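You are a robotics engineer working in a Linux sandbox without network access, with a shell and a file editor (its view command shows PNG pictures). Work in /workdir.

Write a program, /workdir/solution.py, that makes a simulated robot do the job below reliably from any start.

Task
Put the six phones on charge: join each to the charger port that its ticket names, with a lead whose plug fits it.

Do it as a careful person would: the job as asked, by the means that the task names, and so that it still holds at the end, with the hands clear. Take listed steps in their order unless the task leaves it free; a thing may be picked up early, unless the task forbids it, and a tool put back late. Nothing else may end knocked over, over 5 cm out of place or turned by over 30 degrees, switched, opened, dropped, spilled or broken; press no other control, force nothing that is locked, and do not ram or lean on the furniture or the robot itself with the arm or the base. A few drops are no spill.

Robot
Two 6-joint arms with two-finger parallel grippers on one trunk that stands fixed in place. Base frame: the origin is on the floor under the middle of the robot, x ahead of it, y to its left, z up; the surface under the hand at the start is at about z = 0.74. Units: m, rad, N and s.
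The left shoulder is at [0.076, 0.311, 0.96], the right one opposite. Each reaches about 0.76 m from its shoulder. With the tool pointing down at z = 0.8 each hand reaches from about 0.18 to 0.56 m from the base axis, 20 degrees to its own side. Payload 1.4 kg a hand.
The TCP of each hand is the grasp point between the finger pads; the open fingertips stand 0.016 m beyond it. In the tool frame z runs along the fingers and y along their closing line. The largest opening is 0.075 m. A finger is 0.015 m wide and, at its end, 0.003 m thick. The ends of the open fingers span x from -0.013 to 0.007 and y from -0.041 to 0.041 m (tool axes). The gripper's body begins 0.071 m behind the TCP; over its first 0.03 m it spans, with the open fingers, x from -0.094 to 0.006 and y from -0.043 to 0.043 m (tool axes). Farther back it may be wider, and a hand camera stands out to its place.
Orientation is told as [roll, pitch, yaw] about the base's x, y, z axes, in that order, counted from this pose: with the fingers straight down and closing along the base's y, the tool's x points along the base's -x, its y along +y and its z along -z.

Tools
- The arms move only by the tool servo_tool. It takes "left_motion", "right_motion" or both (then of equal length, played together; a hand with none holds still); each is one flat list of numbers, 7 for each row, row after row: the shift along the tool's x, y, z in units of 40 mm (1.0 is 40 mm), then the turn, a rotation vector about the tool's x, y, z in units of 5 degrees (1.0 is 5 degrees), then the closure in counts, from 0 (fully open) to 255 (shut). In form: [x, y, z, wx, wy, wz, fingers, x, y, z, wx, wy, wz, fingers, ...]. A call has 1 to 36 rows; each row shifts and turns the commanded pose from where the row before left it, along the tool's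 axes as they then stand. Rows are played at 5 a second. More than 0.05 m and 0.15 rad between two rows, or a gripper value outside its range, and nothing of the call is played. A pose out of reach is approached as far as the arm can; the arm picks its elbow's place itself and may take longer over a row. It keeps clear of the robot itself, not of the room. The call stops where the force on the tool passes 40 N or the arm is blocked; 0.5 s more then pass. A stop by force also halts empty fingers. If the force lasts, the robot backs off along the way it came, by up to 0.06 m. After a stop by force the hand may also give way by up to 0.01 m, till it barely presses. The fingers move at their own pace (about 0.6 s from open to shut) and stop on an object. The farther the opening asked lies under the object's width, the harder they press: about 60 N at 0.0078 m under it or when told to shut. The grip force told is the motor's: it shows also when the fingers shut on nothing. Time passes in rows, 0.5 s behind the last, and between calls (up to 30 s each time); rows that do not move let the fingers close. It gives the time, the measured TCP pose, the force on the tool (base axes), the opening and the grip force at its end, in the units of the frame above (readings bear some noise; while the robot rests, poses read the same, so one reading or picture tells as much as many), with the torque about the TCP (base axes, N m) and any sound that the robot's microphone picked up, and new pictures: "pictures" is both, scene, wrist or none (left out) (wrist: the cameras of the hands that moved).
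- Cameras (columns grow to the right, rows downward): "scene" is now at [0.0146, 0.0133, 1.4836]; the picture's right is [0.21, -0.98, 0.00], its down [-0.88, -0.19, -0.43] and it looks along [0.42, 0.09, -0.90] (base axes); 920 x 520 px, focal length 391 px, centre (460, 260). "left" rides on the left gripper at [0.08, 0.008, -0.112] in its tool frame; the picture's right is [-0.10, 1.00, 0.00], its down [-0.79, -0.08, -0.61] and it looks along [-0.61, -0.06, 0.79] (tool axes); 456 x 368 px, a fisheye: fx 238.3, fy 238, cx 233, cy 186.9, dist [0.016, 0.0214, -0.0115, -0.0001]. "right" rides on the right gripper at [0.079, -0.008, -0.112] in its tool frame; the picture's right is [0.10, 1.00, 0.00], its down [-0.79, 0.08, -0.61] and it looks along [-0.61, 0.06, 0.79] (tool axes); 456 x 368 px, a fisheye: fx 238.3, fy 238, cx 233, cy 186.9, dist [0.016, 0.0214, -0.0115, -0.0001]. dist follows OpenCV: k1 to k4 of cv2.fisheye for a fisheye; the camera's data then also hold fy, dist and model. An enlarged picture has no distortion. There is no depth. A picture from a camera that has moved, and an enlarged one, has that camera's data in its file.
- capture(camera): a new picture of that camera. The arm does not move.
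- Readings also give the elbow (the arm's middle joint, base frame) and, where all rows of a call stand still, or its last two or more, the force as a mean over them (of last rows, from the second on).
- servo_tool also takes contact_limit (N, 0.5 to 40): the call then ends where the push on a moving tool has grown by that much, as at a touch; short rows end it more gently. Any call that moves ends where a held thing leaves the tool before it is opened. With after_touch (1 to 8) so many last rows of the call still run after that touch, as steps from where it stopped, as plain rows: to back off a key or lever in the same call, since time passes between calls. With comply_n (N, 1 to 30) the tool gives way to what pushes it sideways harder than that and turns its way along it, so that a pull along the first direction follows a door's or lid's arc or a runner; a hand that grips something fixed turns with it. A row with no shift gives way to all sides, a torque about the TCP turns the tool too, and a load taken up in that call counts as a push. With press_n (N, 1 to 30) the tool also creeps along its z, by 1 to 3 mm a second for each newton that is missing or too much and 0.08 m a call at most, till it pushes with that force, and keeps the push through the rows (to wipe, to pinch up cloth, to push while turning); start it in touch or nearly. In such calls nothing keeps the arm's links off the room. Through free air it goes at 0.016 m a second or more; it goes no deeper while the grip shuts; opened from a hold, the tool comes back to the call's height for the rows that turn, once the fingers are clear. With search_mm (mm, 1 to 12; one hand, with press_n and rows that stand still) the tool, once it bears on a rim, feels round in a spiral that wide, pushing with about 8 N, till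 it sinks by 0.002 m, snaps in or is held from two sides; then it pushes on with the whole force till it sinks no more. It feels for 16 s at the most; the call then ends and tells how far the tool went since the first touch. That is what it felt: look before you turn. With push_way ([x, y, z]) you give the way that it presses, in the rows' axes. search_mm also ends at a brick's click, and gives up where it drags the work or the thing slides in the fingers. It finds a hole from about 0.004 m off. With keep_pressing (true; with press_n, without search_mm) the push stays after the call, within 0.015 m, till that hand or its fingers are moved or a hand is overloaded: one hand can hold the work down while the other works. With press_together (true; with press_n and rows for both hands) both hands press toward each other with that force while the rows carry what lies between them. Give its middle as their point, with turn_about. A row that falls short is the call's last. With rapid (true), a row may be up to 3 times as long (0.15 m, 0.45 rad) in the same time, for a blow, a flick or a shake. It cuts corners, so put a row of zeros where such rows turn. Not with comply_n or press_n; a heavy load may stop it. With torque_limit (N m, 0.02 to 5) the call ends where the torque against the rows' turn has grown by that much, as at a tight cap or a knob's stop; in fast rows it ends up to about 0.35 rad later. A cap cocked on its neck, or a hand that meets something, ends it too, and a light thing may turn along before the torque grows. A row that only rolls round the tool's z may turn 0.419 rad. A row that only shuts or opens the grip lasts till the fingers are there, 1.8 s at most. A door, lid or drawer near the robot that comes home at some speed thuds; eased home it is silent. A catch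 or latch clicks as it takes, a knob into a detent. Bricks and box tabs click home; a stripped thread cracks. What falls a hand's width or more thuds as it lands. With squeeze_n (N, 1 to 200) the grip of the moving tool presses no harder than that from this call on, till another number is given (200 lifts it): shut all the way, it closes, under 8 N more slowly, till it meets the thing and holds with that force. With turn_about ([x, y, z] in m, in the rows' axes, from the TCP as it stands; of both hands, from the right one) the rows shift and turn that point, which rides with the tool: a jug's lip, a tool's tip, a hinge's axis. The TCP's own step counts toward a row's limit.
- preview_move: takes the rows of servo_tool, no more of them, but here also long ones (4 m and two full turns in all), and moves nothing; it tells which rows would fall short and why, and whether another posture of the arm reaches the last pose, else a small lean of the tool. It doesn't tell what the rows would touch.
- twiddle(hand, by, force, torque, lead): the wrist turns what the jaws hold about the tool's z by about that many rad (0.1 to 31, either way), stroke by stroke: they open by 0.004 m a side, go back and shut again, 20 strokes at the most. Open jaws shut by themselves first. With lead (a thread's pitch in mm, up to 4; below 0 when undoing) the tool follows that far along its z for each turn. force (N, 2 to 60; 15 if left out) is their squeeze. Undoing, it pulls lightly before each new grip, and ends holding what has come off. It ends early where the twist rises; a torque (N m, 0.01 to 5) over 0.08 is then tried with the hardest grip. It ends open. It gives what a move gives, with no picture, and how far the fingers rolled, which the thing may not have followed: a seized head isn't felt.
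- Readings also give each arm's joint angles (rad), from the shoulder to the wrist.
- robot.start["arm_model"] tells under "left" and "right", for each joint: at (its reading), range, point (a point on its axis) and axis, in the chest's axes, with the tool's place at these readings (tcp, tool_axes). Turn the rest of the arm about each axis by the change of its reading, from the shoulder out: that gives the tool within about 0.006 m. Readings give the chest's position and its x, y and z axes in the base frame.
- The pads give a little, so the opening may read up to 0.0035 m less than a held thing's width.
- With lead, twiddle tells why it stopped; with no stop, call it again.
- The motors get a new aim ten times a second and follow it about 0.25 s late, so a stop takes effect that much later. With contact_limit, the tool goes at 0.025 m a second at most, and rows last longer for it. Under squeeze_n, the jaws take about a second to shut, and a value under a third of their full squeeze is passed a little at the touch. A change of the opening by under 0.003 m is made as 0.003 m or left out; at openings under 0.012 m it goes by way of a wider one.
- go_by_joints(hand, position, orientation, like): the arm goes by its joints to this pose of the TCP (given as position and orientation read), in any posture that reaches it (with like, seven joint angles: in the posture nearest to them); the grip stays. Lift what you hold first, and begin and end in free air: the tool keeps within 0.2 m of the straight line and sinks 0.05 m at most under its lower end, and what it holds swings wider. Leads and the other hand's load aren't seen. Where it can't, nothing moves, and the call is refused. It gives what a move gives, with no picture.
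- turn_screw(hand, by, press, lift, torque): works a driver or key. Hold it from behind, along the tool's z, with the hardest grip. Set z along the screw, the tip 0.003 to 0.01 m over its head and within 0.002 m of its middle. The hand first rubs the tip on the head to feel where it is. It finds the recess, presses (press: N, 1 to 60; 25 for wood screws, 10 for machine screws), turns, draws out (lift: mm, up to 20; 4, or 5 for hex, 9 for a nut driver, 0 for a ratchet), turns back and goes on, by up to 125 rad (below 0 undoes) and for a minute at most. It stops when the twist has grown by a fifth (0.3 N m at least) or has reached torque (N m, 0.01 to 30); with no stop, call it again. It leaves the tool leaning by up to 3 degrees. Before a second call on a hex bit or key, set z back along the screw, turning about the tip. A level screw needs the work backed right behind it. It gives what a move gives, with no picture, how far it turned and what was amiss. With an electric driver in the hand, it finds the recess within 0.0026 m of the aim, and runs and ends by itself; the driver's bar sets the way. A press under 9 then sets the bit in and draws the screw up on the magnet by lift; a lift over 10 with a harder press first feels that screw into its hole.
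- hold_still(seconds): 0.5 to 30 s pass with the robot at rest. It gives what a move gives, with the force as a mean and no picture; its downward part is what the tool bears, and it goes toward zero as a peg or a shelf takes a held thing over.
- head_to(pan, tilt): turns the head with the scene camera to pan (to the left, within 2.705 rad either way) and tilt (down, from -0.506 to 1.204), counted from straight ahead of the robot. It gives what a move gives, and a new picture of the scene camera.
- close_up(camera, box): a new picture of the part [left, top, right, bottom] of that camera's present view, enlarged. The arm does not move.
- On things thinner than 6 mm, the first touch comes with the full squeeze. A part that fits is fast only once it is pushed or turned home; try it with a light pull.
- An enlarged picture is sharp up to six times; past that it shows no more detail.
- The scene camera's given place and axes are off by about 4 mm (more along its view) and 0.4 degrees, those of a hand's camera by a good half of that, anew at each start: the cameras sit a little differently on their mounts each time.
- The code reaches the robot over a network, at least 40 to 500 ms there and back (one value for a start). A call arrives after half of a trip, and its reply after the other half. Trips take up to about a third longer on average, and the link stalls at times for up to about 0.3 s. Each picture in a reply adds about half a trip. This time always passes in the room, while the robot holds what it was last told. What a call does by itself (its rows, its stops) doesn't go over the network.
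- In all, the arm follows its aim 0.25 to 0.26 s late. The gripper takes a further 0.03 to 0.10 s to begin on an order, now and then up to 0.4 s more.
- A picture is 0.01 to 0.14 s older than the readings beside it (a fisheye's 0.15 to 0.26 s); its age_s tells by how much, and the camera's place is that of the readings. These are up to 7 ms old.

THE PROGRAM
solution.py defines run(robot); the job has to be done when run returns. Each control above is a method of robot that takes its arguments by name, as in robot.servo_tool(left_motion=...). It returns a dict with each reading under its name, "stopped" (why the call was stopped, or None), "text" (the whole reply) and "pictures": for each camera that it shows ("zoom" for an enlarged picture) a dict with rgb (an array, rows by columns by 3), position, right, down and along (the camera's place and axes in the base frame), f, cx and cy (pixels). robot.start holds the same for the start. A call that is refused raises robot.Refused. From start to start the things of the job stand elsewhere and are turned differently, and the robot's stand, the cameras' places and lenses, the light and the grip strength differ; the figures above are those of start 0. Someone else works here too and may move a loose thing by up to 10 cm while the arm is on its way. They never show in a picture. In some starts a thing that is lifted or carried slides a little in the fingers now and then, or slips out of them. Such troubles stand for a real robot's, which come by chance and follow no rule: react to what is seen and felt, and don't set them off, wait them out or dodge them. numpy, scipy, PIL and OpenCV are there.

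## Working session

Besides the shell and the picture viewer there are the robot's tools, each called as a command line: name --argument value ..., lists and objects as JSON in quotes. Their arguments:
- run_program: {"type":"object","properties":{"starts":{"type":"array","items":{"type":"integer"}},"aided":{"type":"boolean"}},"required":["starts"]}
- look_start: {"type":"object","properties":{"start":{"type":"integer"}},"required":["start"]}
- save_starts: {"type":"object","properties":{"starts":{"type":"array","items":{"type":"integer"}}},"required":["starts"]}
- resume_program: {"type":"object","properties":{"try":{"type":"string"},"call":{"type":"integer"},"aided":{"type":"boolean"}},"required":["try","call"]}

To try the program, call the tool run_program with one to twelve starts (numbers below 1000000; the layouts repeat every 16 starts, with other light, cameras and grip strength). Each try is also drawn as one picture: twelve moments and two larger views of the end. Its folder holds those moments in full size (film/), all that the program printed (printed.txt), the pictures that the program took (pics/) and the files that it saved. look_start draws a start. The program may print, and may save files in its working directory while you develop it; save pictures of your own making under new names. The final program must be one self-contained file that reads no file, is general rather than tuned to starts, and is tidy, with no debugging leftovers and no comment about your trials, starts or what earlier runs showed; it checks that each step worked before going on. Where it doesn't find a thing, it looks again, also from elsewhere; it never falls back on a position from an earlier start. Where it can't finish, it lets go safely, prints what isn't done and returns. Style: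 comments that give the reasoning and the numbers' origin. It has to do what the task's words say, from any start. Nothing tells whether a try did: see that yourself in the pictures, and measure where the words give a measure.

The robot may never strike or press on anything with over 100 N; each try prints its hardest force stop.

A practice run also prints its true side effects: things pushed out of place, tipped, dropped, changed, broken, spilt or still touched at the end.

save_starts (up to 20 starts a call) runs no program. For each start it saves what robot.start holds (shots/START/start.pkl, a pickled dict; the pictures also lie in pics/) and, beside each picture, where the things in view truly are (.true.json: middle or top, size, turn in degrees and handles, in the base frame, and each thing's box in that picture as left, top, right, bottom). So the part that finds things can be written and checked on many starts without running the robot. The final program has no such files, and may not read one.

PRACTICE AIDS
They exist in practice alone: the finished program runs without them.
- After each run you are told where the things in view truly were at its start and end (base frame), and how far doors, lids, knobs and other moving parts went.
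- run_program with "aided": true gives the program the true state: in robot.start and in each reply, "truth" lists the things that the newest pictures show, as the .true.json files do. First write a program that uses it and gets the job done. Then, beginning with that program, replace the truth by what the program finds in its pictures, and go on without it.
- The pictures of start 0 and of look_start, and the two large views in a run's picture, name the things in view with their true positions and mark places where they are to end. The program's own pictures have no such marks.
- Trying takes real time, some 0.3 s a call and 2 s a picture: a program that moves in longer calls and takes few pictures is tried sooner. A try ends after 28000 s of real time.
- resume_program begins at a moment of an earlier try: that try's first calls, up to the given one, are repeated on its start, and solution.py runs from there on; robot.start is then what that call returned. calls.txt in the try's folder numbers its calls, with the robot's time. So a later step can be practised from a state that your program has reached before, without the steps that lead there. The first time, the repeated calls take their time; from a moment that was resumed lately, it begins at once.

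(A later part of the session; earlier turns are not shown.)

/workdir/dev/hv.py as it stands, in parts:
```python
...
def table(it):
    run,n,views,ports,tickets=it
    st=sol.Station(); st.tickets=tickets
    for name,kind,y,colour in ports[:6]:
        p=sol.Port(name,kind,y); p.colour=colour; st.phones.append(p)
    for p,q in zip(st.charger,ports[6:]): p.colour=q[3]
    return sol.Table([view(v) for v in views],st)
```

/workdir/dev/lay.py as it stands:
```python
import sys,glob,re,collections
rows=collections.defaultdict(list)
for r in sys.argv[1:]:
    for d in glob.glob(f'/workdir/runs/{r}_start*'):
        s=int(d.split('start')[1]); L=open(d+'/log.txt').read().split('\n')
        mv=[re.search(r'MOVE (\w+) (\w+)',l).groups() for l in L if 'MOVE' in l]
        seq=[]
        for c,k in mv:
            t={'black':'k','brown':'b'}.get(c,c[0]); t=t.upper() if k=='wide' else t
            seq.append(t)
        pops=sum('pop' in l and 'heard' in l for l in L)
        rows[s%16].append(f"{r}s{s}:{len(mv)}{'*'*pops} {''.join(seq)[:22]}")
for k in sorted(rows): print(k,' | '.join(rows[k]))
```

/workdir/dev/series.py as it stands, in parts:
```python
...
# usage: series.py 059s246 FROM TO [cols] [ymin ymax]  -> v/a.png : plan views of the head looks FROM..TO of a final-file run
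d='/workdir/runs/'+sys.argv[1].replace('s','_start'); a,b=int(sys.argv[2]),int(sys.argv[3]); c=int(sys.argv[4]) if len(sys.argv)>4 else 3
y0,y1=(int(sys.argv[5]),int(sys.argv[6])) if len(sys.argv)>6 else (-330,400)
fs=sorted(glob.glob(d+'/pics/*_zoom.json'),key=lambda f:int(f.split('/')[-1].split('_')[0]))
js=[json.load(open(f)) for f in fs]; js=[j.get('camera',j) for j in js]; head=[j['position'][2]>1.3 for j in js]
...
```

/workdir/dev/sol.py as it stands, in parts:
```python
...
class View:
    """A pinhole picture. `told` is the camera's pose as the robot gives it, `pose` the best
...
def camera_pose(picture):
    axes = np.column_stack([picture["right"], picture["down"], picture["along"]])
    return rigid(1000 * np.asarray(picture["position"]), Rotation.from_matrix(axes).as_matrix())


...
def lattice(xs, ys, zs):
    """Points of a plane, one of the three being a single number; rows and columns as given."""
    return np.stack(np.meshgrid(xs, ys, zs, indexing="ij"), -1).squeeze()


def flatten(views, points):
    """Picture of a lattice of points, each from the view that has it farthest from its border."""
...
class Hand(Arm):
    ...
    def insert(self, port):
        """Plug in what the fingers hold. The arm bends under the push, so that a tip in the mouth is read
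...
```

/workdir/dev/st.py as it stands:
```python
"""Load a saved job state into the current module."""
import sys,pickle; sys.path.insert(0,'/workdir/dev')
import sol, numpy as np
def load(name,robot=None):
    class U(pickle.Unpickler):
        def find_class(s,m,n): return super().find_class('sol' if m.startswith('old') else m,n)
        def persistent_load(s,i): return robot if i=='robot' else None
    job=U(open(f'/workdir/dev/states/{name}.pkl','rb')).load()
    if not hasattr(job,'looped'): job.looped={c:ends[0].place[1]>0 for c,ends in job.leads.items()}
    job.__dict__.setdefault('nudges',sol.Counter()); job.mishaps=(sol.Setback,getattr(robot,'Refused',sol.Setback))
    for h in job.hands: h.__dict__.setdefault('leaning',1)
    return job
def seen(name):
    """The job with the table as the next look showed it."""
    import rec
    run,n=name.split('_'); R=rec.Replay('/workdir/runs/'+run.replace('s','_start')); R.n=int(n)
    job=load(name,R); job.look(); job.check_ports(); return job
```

View /workdir/v/a.png

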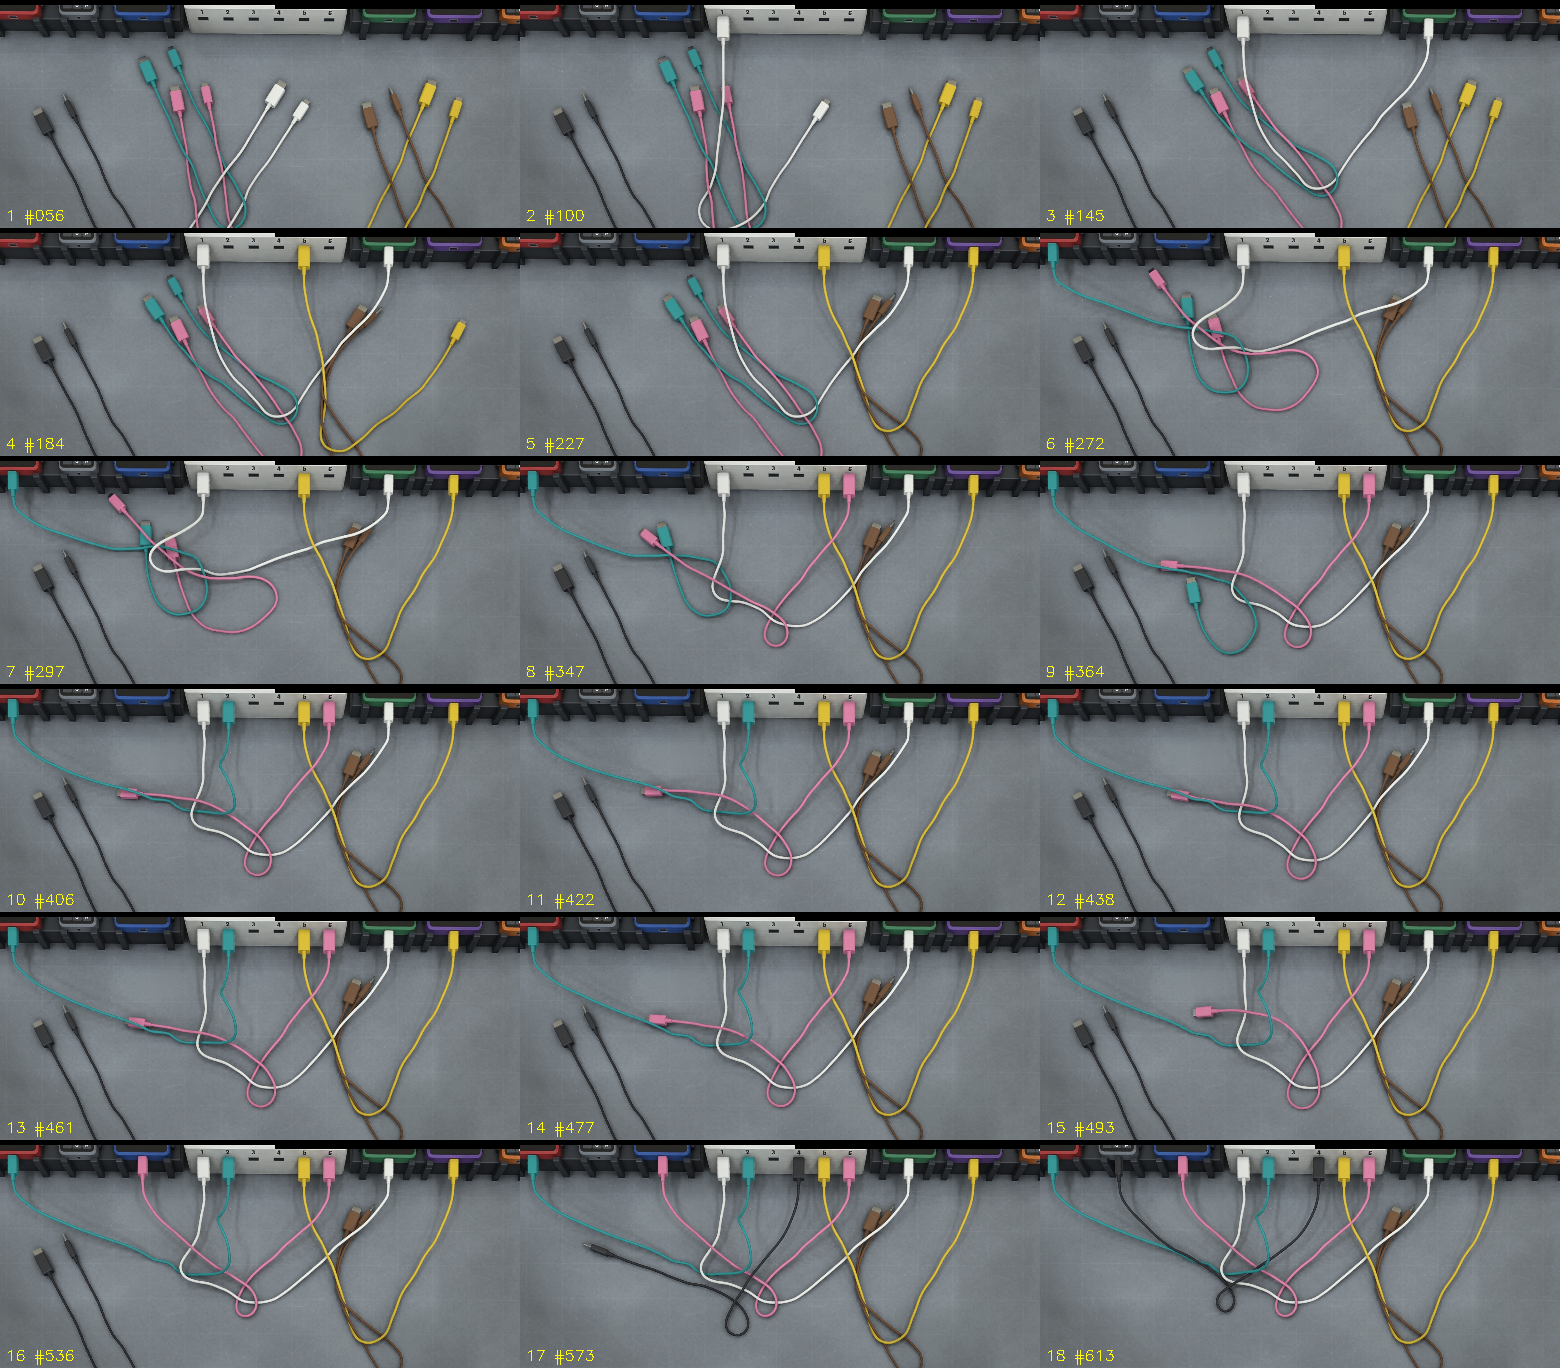

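```bash
cd /workdir && python3 dev/series.py 059s247 19 43 4 -260 260; python3 dev/lay.py 050 051 052 054 055 2>&1 | cut -c1-200 | head -70
```

```text
1 055s177:12 wWPptkTKYbyB
3 054s163:15 WBwpYybbTkKtPpP | 054s179:26 WBwYybPTktppWppppKpppp | 055s195:14 WBwYybbPTktppK
4 050s84:15 kkkkkkkkkkkkkkK | 051s84:14 kkkkkkkkkkkkkk | 052s84:14 kkkkkkkkkkkkkk
5 054s165:15 WBwYybPtpppTKkk | 055s213:13 tpWBwPTYybKkk | 055s181:13 tpWBwPTYybKkk | 055s197:13 tpWBwPTYybKkk
6 054s166:17 pkKtTWWWKBwPTTYyb | 055s182:13 pWBbwTTkKtPYy
7 054s183:18* WwYybBBBBwBktPTpPK | 054s167:51** WTktwPpKYyBbbBbbbbbbBB | 055s215:27* wtPWWWppTYKkbyBBbbBYYY | 055s231:16 WwYytPpkKTBbbBbw | 055s199:17 wWYyTkPtpKbbbBBBB
8 054s168:12 pWBwPYybTktK
11 054s171:12 BwWbPpTKktYy | 055s187:12 WBwbYyPpTKkt
12 054s188:15 PtpTWwWkKbBBBYy | 054s172:15 PtpTWwWkKbBBBYy
13 054s173:14 PtpTWybBwwwYKk
14 055s190:15 tPpTwWWWybYBKkk
15 054s175:22* wpPWBYbyTKktptttKttppp | 055s191:21 wpPPWBYbyTKkttttttttt
```

View /workdir/v/a.png

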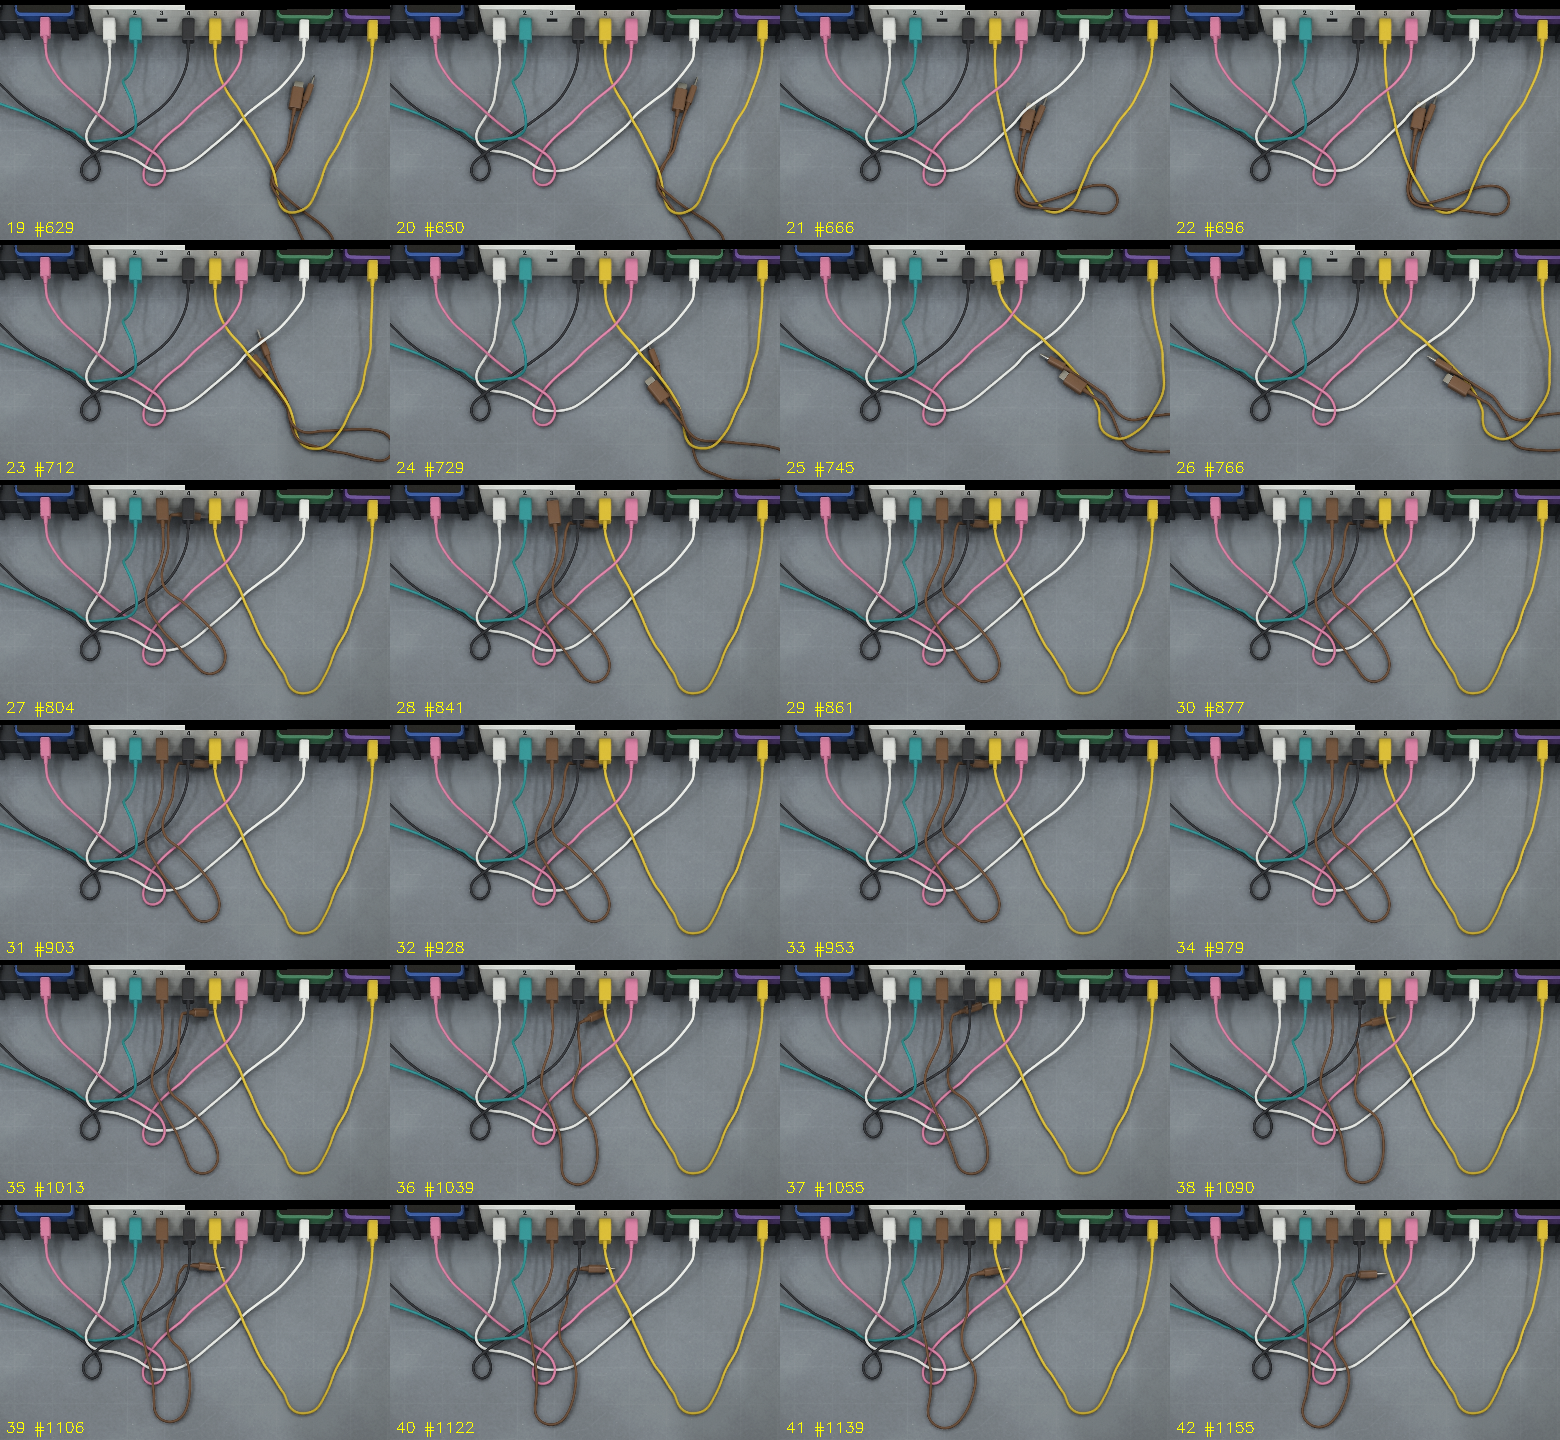

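```bash
cd /workdir && cat src/f_table.py && cat dev/order2.py
```

```text
# ---------------------------------------------------------------- what lies on the mat

GRIP_AT = 0.65   # where the fingertips take a plug's body, as a share of its length from the front
TILT = 30 * DEG  # forward, so that the hand reaches the ports and its fingers clear the charger's top


def grasp_pose(footing):
    """The tool pose with the fingertips on either side of a place, in line with its heading."""
    return footing @ hand_pose((0, 0, 0), 0, TILT) @ rigid(-FINGERTIP)


class Plug:
    def __init__(self, colour, kind, pose, quality=0.0):
        self.colour, self.kind, self.shape, self.pose = colour, kind, SHAPES[kind], pose
        self.quality = quality  # of the sighting: 1.5 for a plug in plain view, under 1 for a mere stretch of cord
        self.hold = np.eye(4)   # how the grasp is to differ from the usual one

    @property
    def middle(self):
        return carry(self.pose, self.shape.middle)

    def __str__(self):
        return f"{self.colour} {self.kind} plug"

    def about_face(self):
        """The same body taken for a plug that points the other way."""
        return Plug(self.colour, self.kind, self.pose @ rigid(-self.shape.length * X) @ turned(Z, np.pi), self.quality)

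    @property
    def pitch(self):
        """How far its nose points down."""
        return -np.arcsin(self.pose[2, 0])

    def footing(self):
        """The place where the fingertips are to close on it, with its heading: on the mat, unless
        the plug is higher up than the error of a sighting can account for."""
        spot = carry(self.pose, -GRIP_AT * self.shape.length * X) - Z * self.shape.height / 2
        return rigid(spot * (1, 1, spot[2] > 3)) @ turned(Z, heading(self.pose))

    def grasp(self, ahead=0):
        """The tool pose that takes it, or one that lies so much farther ahead. It follows a marked pitch."""
        dip = np.clip(self.pitch - np.clip(self.pitch, -6 * DEG, 6 * DEG), -8 * DEG, 25 * DEG)
        return grasp_pose(self.footing() @ rigid(ahead * X) @ self.hold @ turned(Y, dip))


class Table:
    """The mat as the head camera sees it now: a plan of 1 mm cells with a mask for each lead."""

    PLAN = lattice(np.arange(-404.0, -4), np.arange(-560.0, 560), 5)

    def __init__(self, views, station):
        self.views, self.station = views, station
        self.eye = views[0].pose[:3, 3]
        image = flatten(views, self.PLAN)
        usual = np.median(image[200:, 200:-200][image[200:, 200:-200].any(2)], axis=0)
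        # The table's wooden edge has the colour of a lead: keep to the hull of the mat's largest patch.
        ratio = image / usual
        plain = (np.abs(ratio @ OPPONENTS) < 0.13 * ratio.mean(2)) & (np.abs(ratio.mean(2) - 1) < 0.35)
        plain = cv2.morphologyEx(plain.astype(np.uint8), cv2.MORPH_OPEN, np.ones((5, 5)))
        labels, _ = ndimage.label(cv2.morphologyEx(plain, cv2.MORPH_CLOSE, np.ones((9, 9))))
        patch = (labels == np.bincount(labels.ravel())[1:].argmax() + 1).astype(np.uint8)
        ground = cv2.fillConvexPoly(patch, cv2.convexHull(cv2.findNonZero(patch)), 1) * image.any(2)
        # The light is uneven, so the mat's colour is taken locally, as the median over 6 cm.
        coarse = np.where((ground * plain)[..., None], image, usual)[2::4, 2::4].astype(np.uint8)
        self.mat = cv2.resize(cv2.blur(cv2.medianBlur(coarse, 15).astype(np.float32), (5, 5)), ground.shape[::-1])
        # Along the station's foot runs a band of shade, which is not to be taken for the black lead.
        band = (image / self.mat)[-40:].mean(2)
        self.mat[-40:] *= np.clip(ndimage.median_filter(band, (1, 81)), 0.55, 1)[..., None]
        self.masks = {colour: (likeness(image / self.mat, colour) * ground).astype(np.float32) for colour in COLOURS}
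        for port in station.phones:  # the cradles are as dark as a lead
            self.masks["black"][(self.PLAN[..., 0] > -13) & (np.abs(self.PLAN[..., 1] - port.place[1]) < 55)] = 0
        self.covered = np.max(list(self.masks.values()), axis=0)
        for port in station.filled():
            self.masks[port.colour] *= 1 - self.hidden_by(carry(rigid(port.place), SHAPES[port.kind].hull))
        self.cords = {colour: self.points(colour) for colour in COLOURS}

    def at_height(self, points, heights):
        """Points moved along the head camera's lines of sight."""
        return self.eye + (points - self.eye) * ((heights - self.eye[2]) / (points[..., 2] - self.eye[2]))[..., None]

    def cells(self, points):
        """Column and row at which the plan shows points."""
        return (self.at_height(points, self.PLAN[0, 0, 2]) - self.PLAN[0, 0])[..., 1::-1]

    def hidden_by(self, solid):
        mask = np.zeros(self.PLAN.shape[:2], np.uint8)
        return cv2.fillConvexPoly(mask, cv2.convexHull(self.cells(solid).round().astype(np.int32)), 1)

    def tidied(self, colour):
        """A lead's mask without specks."""
        mask = self.masks[colour] > 0.5
        if colour == "black":  # the shadows at the foot of the station and of the other leads are as dark
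            others = np.max([self.masks[other] for other in COLOURS if other != colour], axis=0) > 0.5
            mask &= ~ndimage.binary_dilation(others, np.ones((9, 9))) & (self.PLAN[..., 0] < -24)
        labels, _ = ndimage.label(ndimage.binary_opening(mask, np.ones((2, 2))))
        return (labels > 0) & (np.bincount(labels.ravel())[labels] > 30)

    def points(self, colour):
        """Points 2 mm apart all over a lead. From a port its cord hangs out some 15 cm before it meets the mat."""
        points = self.PLAN[::2, ::2][self.tidied(colour)[::2, ::2]]
        ports = [port.place for port in self.station.filled() if port.colour == colour]
        if not ports:
            return points
        distance = np.linalg.norm((points[:, None] - ports)[..., :2], axis=2).min(1)
        return self.at_height(points, np.interp(distance, (45, 160), (PORT_HEIGHT, 5)))

    def fit(self, colour, kind, guess, doubt, reaches):
        middle = carry(guess, SHAPES[kind].middle)
        view = max(self.views, key=lambda v: np.minimum(v.project(middle), v.size - v.project(middle)).min())
        mat = sample(self.mat, self.cells(middle)[None, None])[0, 0]
        pose, _, share = fit_plug(view, mat, colour, kind, guess, doubt, reaches)
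        return Plug(colour, kind, pose, share)

    def sightings(self, colour, kind):
        """Where such a plug may lie, the best first. A lead runs on behind its plug, but not before it."""
        shape, found = SHAPES[kind], []
        for score, row, column, yaw in plug_candidates(self.masks[colour], kind)[:10]:
            lying = rigid(self.at_height(self.PLAN[row, column], shape.height / 2)) @ turned(Z, yaw)
            fits = [self.fit(colour, kind, lying @ rigid(X * shift - shape.middle),
                             spread((3, 1.5, 0.3), (3, 2, 6)), (3, 2, 1, 1)) for shift in (-4, 0, 4)]
            plug = max(fits, key=lambda plug: plug.quality)
            behind, before = self.trail(plug), self.trail(plug.about_face())
            plug.quality += 0.5 * score - 0.3 * ramp(behind, 5, 0) - 0.4 * ramp(before, 4, 10)
            found.append(plug)
        return sorted(found, key=lambda plug: -plug.quality)

    def trail(self, plug):
        """At how many of twelve places behind a plug its cord shows."""
        cells = [self.cells(place[:3, 3] + 2 * Z) for place in self.cord_behind(plug, 15)[3:]]
        return sum(sample(self.masks[plug.colour], cell[None, None])[0, 0] for cell in cells)

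    def at_port(self, port, colour):
        """The plug that sits or hangs in a port."""
        doubt = spread((2.5, 0.3, 0.2), (1, 1, 4))
        fits = [self.fit(colour, port.kind, rigid(port.place - X * out), doubt, (3, 2, 1, 1)) for out in (0, 4, 8)]
        return max(fits, key=lambda plug: plug.quality)

    def gapes(self, port):
        """Whether a port is plainly empty. The limits lie midway between what empty and filled ports score."""
        return find_opening(self.views, port.place[1], port.kind, 1.5)[0] > (0.86 if port.kind == "wide" else 0.42)

    def cord_behind(self, plug, count=50):
        """Places 4 mm apart along the cord behind a plug, each heading for the plug. The cord is
        followed through stretches where other leads cover it, or where it runs in the shade of the station's foot."""
        support = np.maximum(self.masks[plug.colour], 0.4 * np.maximum(self.covered, self.PLAN[..., 0] > -14))
        place, places = plug.footing() @ rigid(X * (GRIP_AT - 1) * plug.shape.length), []
        ahead = np.outer(-np.arange(2, 15), X) + 2 * Z
        for _ in range(count):
            ways = [place @ turned(Z, angle) for angle in np.array([0, -6, 6, -12, 12, -20, 20, -28, 28]) * DEG]
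            lines = np.array([carry(way, ahead) for way in ways])
            scores = (sample(support, self.cells(lines)) * (lines[..., 0] < -2)).mean(1)
            if scores.max() < 0.3 or place[0, 3] < -390:
                break
            place = ways[np.argmax(scores - 0.01 * np.arange(len(ways)))] @ rigid(-4 * X)
            places.append(place)
        return places

    def lying_on(self, plug):
        """For each other lead, at how many places 2 mm apart it covers a plug's cord."""
        line = [carry(place, [(0, 0, 2), (2, 0, 2)]) for place in self.cord_behind(plug)] + [[plug.middle] * 2]
        return Counter({colour: np.sum(sample(mask, self.cells(np.array(line))) > 0.7)
                        for colour, mask in self.masks.items() if colour != plug.colour})

    def clutter(self, plug, cord):
        """Points of all leads, as if lying on the mat, but for those of a plug and the cord behind it."""
        own = self.cords[plug.colour]
        seen = carry(inverse(plug.pose), self.at_height(own, np.full(len(own), 5))) - plug.shape.middle
        beyond = np.max(np.abs(seen[:, :2]) - (plug.shape.length / 2 + 8, plug.shape.width / 2 + 5), axis=1)
        apart = beyond > 0
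        for place in cord:
            apart &= np.linalg.norm((own - place[:3, 3])[:, :2], axis=1) > 6.5
        others = [points for colour, points in self.cords.items() if colour != plug.colour]
        flanks = [own[apart & (beyond < 8) & (side * seen[:, 1] > 4)] for side in (1, -1)]
        if min(map(len, flanks)) > 3:  # its own cord crosses the plug, on which it doesn't show
            others.append(np.linspace(*(flank.mean(0) for flank in flanks), 25))
        return np.vstack([own[apart]] + others) * (1, 1, 0) + 3 * Z

    def clear_spots(self, colour, y):
        """Places on the mat for a plug, those first that are free of other leads and near to y."""
        taken = np.max([mask for other, mask in self.masks.items() if other != colour], axis=0) > 0.5
        room = cv2.distanceTransform((~taken).astype(np.uint8), cv2.DIST_L2, 5)
        spots = lattice(np.arange(-184, -99, 12), np.arange(-360, 361, 12), 0).reshape(-1, 3)
        way = np.linalg.norm(spots - (-120, y, 0), axis=1)
        worth = np.minimum(sample(room, self.cells(spots)[None])[0], 30) - 0.1 * way
        return spots[np.argsort(-worth)]
import sys; sys.path.insert(0,'/workdir/dev')
from sol import *
import st
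def code(p): 
    t={'black':'k','brown':'b'}.get(p.colour,p.colour[0]); return t.upper() if p.kind=='wide' else t
def plan(self,plugs,a,b,show=False):
    solids = {port: self.head.station.plug_in(port) for port in plugs}
    above = {port: {other for other in plugs if other is not port and clearance(plug.grasp(), plug.shape.width + SPARE, solids[other]) < 3} for port, plug in plugs.items()}
    on_top = {port: self.table.lying_on(plug) for port, plug in plugs.items()}
    near = {port: ramp(plug.middle[0], -100, -30) for port, plug in plugs.items()}
    @cache
    def effect(colour, loose, port):
        plug, points = plugs[port], self.course(colour, loose, plugs)
        if colour != plug.colour:
            dragged = ramp(on_top[port][colour], 0, 3) * sum(0.5 + near[end] for end in loose)
            return cover(points, plug), dragged, 0.1 * (len(loose) == 1) * (1 + sum(near[end] for end in loose))
        if points is self.table.cords[colour]: return 0, 0, 0
        return cover(points, plug), 0, 0.5 * near[port]
    def parts(port, todo):
        covered, dragged, other = np.sum([effect(colour, todo & set(ends), port) for colour, ends in self.leads.items()], 0)
        return covered * (1 + covered) / 2 * (1 + near[port]), dragged*(a+b*(12-len(todo))), other + 10 * bool(above[port] - todo)
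    def trouble(port,todo): return sum(parts(port,todo))
    @cache
    def least(todo): return min((trouble(port, todo) + least(todo - {port}) for port in todo), default=0)
    todo=frozenset(plugs); s=''; tot=np.zeros(3)
    while todo:
        port=min(todo,key=lambda port: 1.01*trouble(port, todo) + least(todo - {port}))
        p=parts(port,todo); tot+=p; s+=code(plugs[port])+'!'*int(p[1]>.3)+'#'*int(p[0]>.6); todo-={port}
    return '%-22s%4.1f%4.1f'%(s,tot[0],tot[1])
if __name__=='__main__':
  for k in range(16):
    job=st.load('first%d'%k)
    print('%2d'%k,' | '.join(plan(job,job.plugs,a,b) for a,b in ((1,0),(.5,.125),(1,.25),(2.5,0))),flush=True)
```

```bash
cd /workdir && cat > dev/weave.py <<'E'
import sys; sys.path.insert(0,'/workdir/dev')
from sol import *
import st
ims=[]
for k in map(int,sys.argv[2:]):
    job=st.load('first%d'%k); s=1.0 if len(sys.argv)<9 else 1.7
    im=flatten(job.table.views,lattice(np.arange(20,-400,-s),np.arange(390,-390,-s),5)).astype(np.uint8)[...,::-1].copy()
    cv2.putText(im,str(k),(5,im.shape[0]-8),0,.7,(0,255,255),2); ims.append(im)
c=int(sys.argv[1]); ims+=[ims[0]*0]*(-len(ims)%c)
cv2.imwrite('/workdir/v/a.png',np.vstack([np.hstack(ims[k:k+c]) for k in range(0,len(ims),c)]))
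E
python3 dev/weave.py 2 7 6 15 3 12 14
```

```text
Traceback (most recent call last):
  File "/workdir/dev/weave.py", line 7, in <module>
    im=flatten(job.table.views,lattice(np.arange(20,-400,-s),np.arange(390,-390,-s),5)).astype(np.uint8)[...,::-1].copy()
       ~~~~~~~^^^^^^^^^^^^^^^^^^^^^^^^^^^^^^^^^^^^^^^^^^^^^^^^^^^^^^^^^^^^^^^^^^^^^^^^^
  File "/workdir/dev/sol.py", line 133, in flatten
    image[room > best] = sample(view.rgb, pixels)[room > best]
                         ~~~~~~^^^^^^^^^^^^^^^^^^
  File "/workdir/dev/sol.py", line 118, in sample
    return cv2.remap(image, pixels[..., 0], pixels[..., 1], cv2.INTER_LINEAR, borderMode=cv2.BORDER_REPLICATE)
           ~~~~~~~~~^^^^^^^^^^^^^^^^^^^^^^^^^^^^^^^^^^^^^^^^^^^^^^^^^^^^^^^^^^^^^^^^^^^^^^^^^^^^^^^^^^^^^^^^^^
cv2.error: OpenCV(4.12.0) /io/opencv/modules/imgproc/src/imgwarp.cpp:694: error: (-215:Assertion failed) !ssize.empty() in function 'remapBilinear'
```

View /workdir/v/a.png

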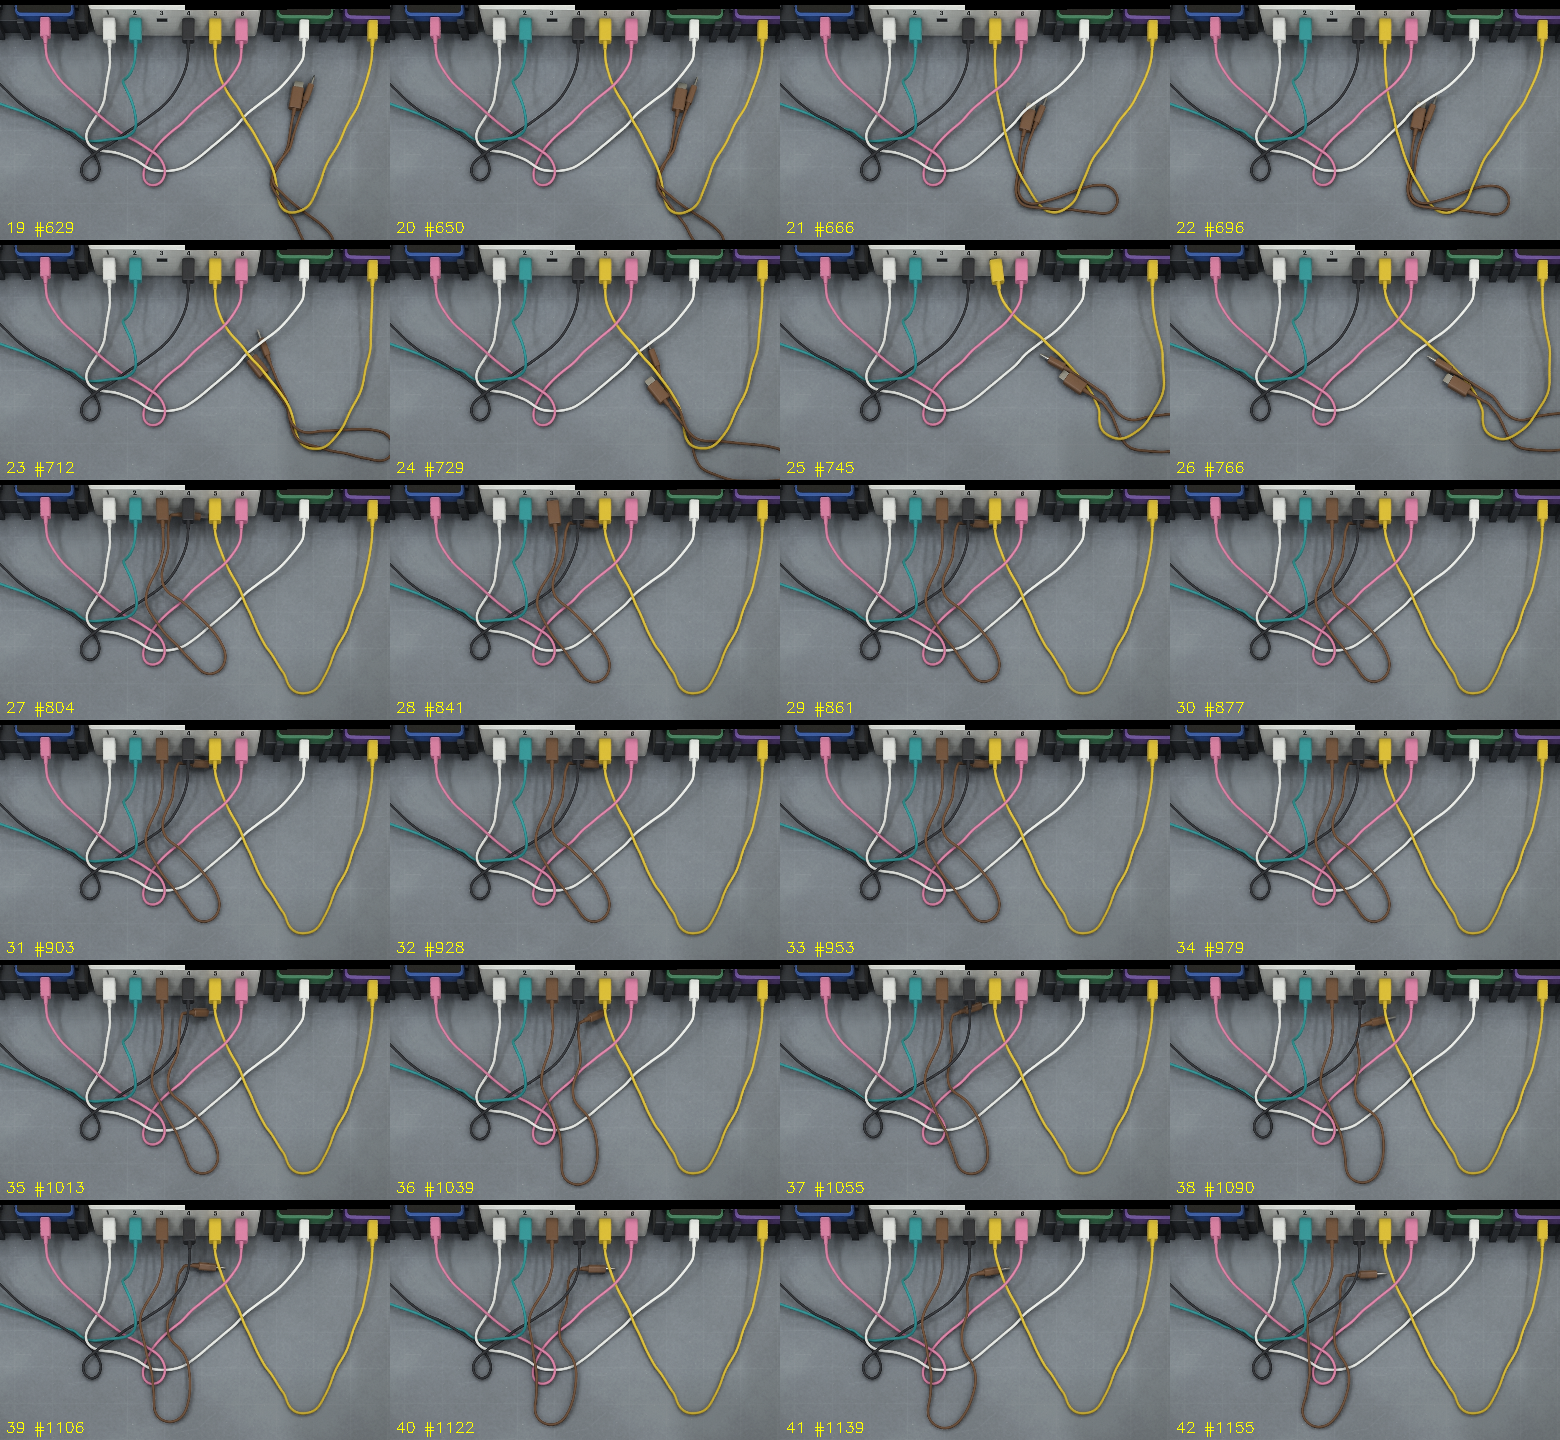

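```bash
cd /workdir && cat > dev/weave.py <<'E'
import sys,glob,cv2,json,numpy as np
sys.path.insert(0,'/workdir/dev')
import sol
def looks(run):
    d='/workdir/runs/'+run.replace('s','_start')
    fs=sorted(glob.glob(d+'/pics/*_zoom.json'),key=lambda f:int(f.split('/')[-1].split('_')[0]))
    js=[json.load(open(f)) for f in fs]; js=[j.get('camera',j) for j in js]; head=[j['position'][2]>1.3 for j in js]
    ends=[i for i in range(len(js)) if head[i] and (i+1==len(js) or not head[i+1])]
    return lambda k:[sol.View(dict(js[m],rgb=cv2.imread(fs[m][:-4]+'png'))) for m in range(ends[k]-3,ends[k]+1)]
if __name__=='__main__':
  ims=[]; c=int(sys.argv[1]); s=780/(1560//c)
  for a in sys.argv[2:]:
    run,ks=(a+':1').split(':')[:2]; L=looks(run)
    for k in map(int,ks.split(',')):
        im=sol.flatten(L(k),sol.lattice(np.arange(570,150,-s),420-s*np.arange(1560//c),745)).astype(np.uint8)
        cv2.putText(im,'L%d %s %d'%(int(run.split('s')[1])%16,run,k),(5,im.shape[0]-8),0,.5,(0,255,255),1); ims.append(im)
  ims+=[ims[0]*0]*(-len(ims)%c)
  cv2.imwrite('/workdir/v/a.png',np.vstack([np.hstack(ims[k:k+c]) for k in range(0,len(ims),c)]))
E
python3 dev/weave.py 2 059s247 059s246 055s191 059s243 054s188 055s190 && echo ok
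```

```text
ok
```

View /workdir/v/a.png

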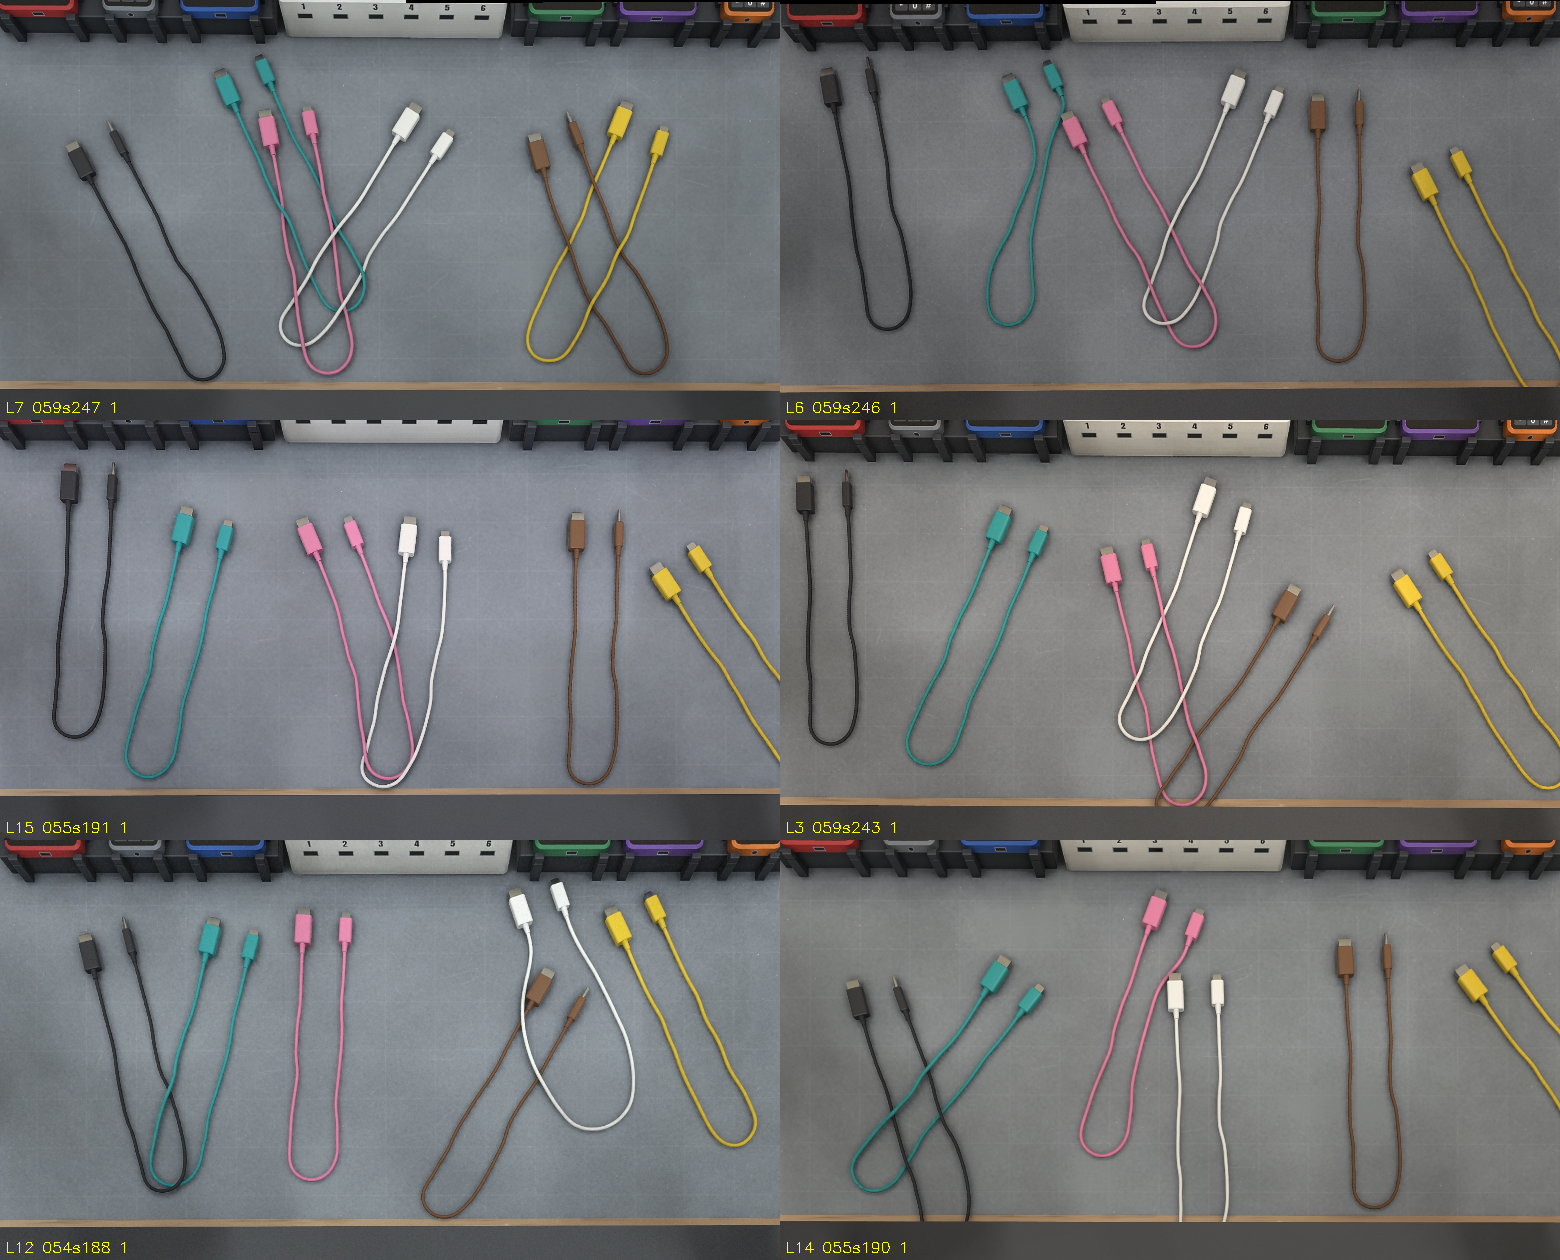

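```bash
cd /workdir && cat dev/lay.py; ls -d runs/*/log.txt | sed 's#runs/##; s#_.*##' | sort -u | tr '\n' ' '; python3 dev/lay.py $(ls -d runs/*/log.txt | sed 's#runs/##; s#_.*##' | sort -u | awk '$1>=25 && $1<=55') 2>&1 | python3 -c "
import sys,re
for l in sys.stdin:
    k,rest=l.split(' ',1); items=[i.strip() for i in rest.split('|')]
    items=[i for i in items if len(set(i.split()[-1]))>=11]
    print(k,' | '.join(items))
"
```

```text
import sys,glob,re,collections
rows=collections.defaultdict(list)
for r in sys.argv[1:]:
    for d in glob.glob(f'/workdir/runs/{r}_start*'):
        s=int(d.split('start')[1]); L=open(d+'/log.txt').read().split('\n')
        mv=[re.search(r'MOVE (\w+) (\w+)',l).groups() for l in L if 'MOVE' in l]
        seq=[]
        for c,k in mv:
            t={'black':'k','brown':'b'}.get(c,c[0]); t=t.upper() if k=='wide' else t
            seq.append(t)
        pops=sum('pop' in l and 'heard' in l for l in L)
        rows[s%16].append(f"{r}s{s}:{len(mv)}{'*'*pops} {''.join(seq)[:22]}")
for k in sorted(rows): print(k,' | '.join(rows[k]))
035 036 037 038 039 040 041 042 043 048 049 050 051 052 054 055 056 057 058 0 042s64:12 pWBYywbPTKkt | 049s128:12 pWBYywbPTKkt
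1 035s33:17 tTPpWwYybBKkKkkKk | 036s49:13 wWYbyBPptkTKK | 042s65:13 wWYbyBPptkTKK | 043s81:13 wWYbyBPptkTKK | 048s97:13 wWYbyBPptkTKK | 048s113:12 wWYbyBPptkTK | 055s177:12 wWPptkTKYbyB
2 042s66:12 wPpWKtTkbBYy | 049s130:12 wPpWKtTkbBYy
3 035s35:13 WwkKtTPppyYBb | 036s51:12 TkwtPpWKBYyb | 042s67:16 WBwpYybbPTktPbpK | 043s83:17 WBwYyppPbTkKtpppP | 048s99:14 WBwpYybTkKtPpp | 049s131:14 WBwYyppPbTktpK | 054s163:15 WBwpYybbTkKtPpP | 054s179:26 WBwYybPTktppWppppKpppp | 055s195:14 WBwYybbPTktppK
4 042s68:14 PtpKTTTkWBwYby | 043s84:31 PtTpKkkkkkkWBwYbykkkkk | 048s116:14 PtpKTTTkWBwYby | 048s100:14 PtpKTTTkWBwYby
5 035s37:26* TtkKkttPpwWYybBttttttt | 036s53:13 tpWBwPTYybKkk | 042s69:15 WBwYybPtpppTKkk | 043s85:14 WBwYybPtppTKkk | 048s101:16* WBwYybPtppWTpKkk | 049s133:18 WBwYybPtpppppTpKkk | 054s165:15 WBwYybPtpppTKkk | 055s213:13 tpWBwPTYybKkk | 055s181:13 tpWBwPTYybKkk | 055s197:13 tpWBwPTYybKkk
6 042s70:13 pWBbwTTkKtPYy | 049s134:15 pWBbwTTkKtttPYy | 054s166:17 pkKtTWWWKBwPTTYyb | 055s182:13 pWBbwTTkKtPYy
7 035s39:32** WwkKtTYybBbBbBPKKpPYpY | 036s55:35 wTkPtWWWWWWppyYbbbKBBW | 042s71:18 WTktwPpKYybbbBwwBB | 043s87:55 kTtYybbbwwwwWWWWBBBPKp | 048s103:18* WTktwPpKYyBBBBBbwb | 048s119:15 kWwtPpKTYyBbBBB | 049s135:13 WTwkPtpKYybbB | 054s183:18* WwYybBBBBwBktPTpPK | 054s167:51** WTktwPpKYyBbbBbbbbbbBB | 055s215:27* wtPWWWppTYKkbyBBbbBYYY | 055s231:16 WwYytPpkKTBbbBbw | 055s199:17 wWYyTkPtpKbbbBBBB
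8 035s56:12 PpwWbBkKtTYy | 042s72:12 pWBwPYybTktK | 049s136:12 pWBwPYybTktK | 054s168:12 pWBwPYybTktK
9 035s41:28* YyBbPpwBBWwWTtKkkBBBBB | 036s57:15 pWybBBwwwPYtKkT | 042s73:13 pWybBBwYPtKkT | 043s89:12 pWBwPyYbtKkT | 048s121:12 pWBwPyYbtKkT | 048s105:12 pWBwPyYbtKkT
10 035s42:13 pPYybBWwwKktT | 036s58:12 wPpWKtTkYybB | 043s74:12 wpPWKtkTYybB | 049s138:12 wPpWKtTkYybB
11 035s43:13 BbwWKktTYyPpp | 036s59:12 WBwbYyPpTKkt | 043s75:12 BwWbPpTKktYy | 049s139:12 BwWbPpTKktYy | 054s171:12 BwWbPpTKktYy | 055s187:12 WBwbYyPpTKkt
12 035s44:16* PpTtwWWBbBwwYykK | 036s60:15 PtpkTTKWwWWbBYy | 042s76:14 PtpTWwWkKbBBYy | 043s92:16 PtpTWwWPkKbBBBYy | 048s108:15 PtpTWwWkKbBBBYy | 049s140:15 PtpTWwWkKbBBBYy | 054s188:15 PtpTWwWkKbBBBYy | 054s172:15 PtpTWwWkKbBBBYy
13 035s45:12 tTPpyYbBwWKk | 036s61:12 tPpTybWBwYKk | 043s77:13 PtpTWybBwwYKk | 049s141:13 PtpTWybBwwYKk | 054s173:14 PtpTWybBwwwYKk
14 035s46:15 wWpPtTYybBkKKkk | 036s62:32 PpTtwWWybYBKkkkkkkkkkk | 042s78:12 wPpWybYBTtKk | 043s94:12 wPpWybYBTtKk | 048s110:12 wPpWybYBTtKk | 055s190:15 tPpTwWWWybYBKkk
15 035s47:13 WwPpPKkTtbByY | 043s79:14 wpPWBYbyTKkttt | 049s143:13 wpPWBYbyTKktp | 054s175:22* wpPWBYbyTKktptttKttppp | 055s191:21 wpPPWBYbyTKkttttttttt
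```

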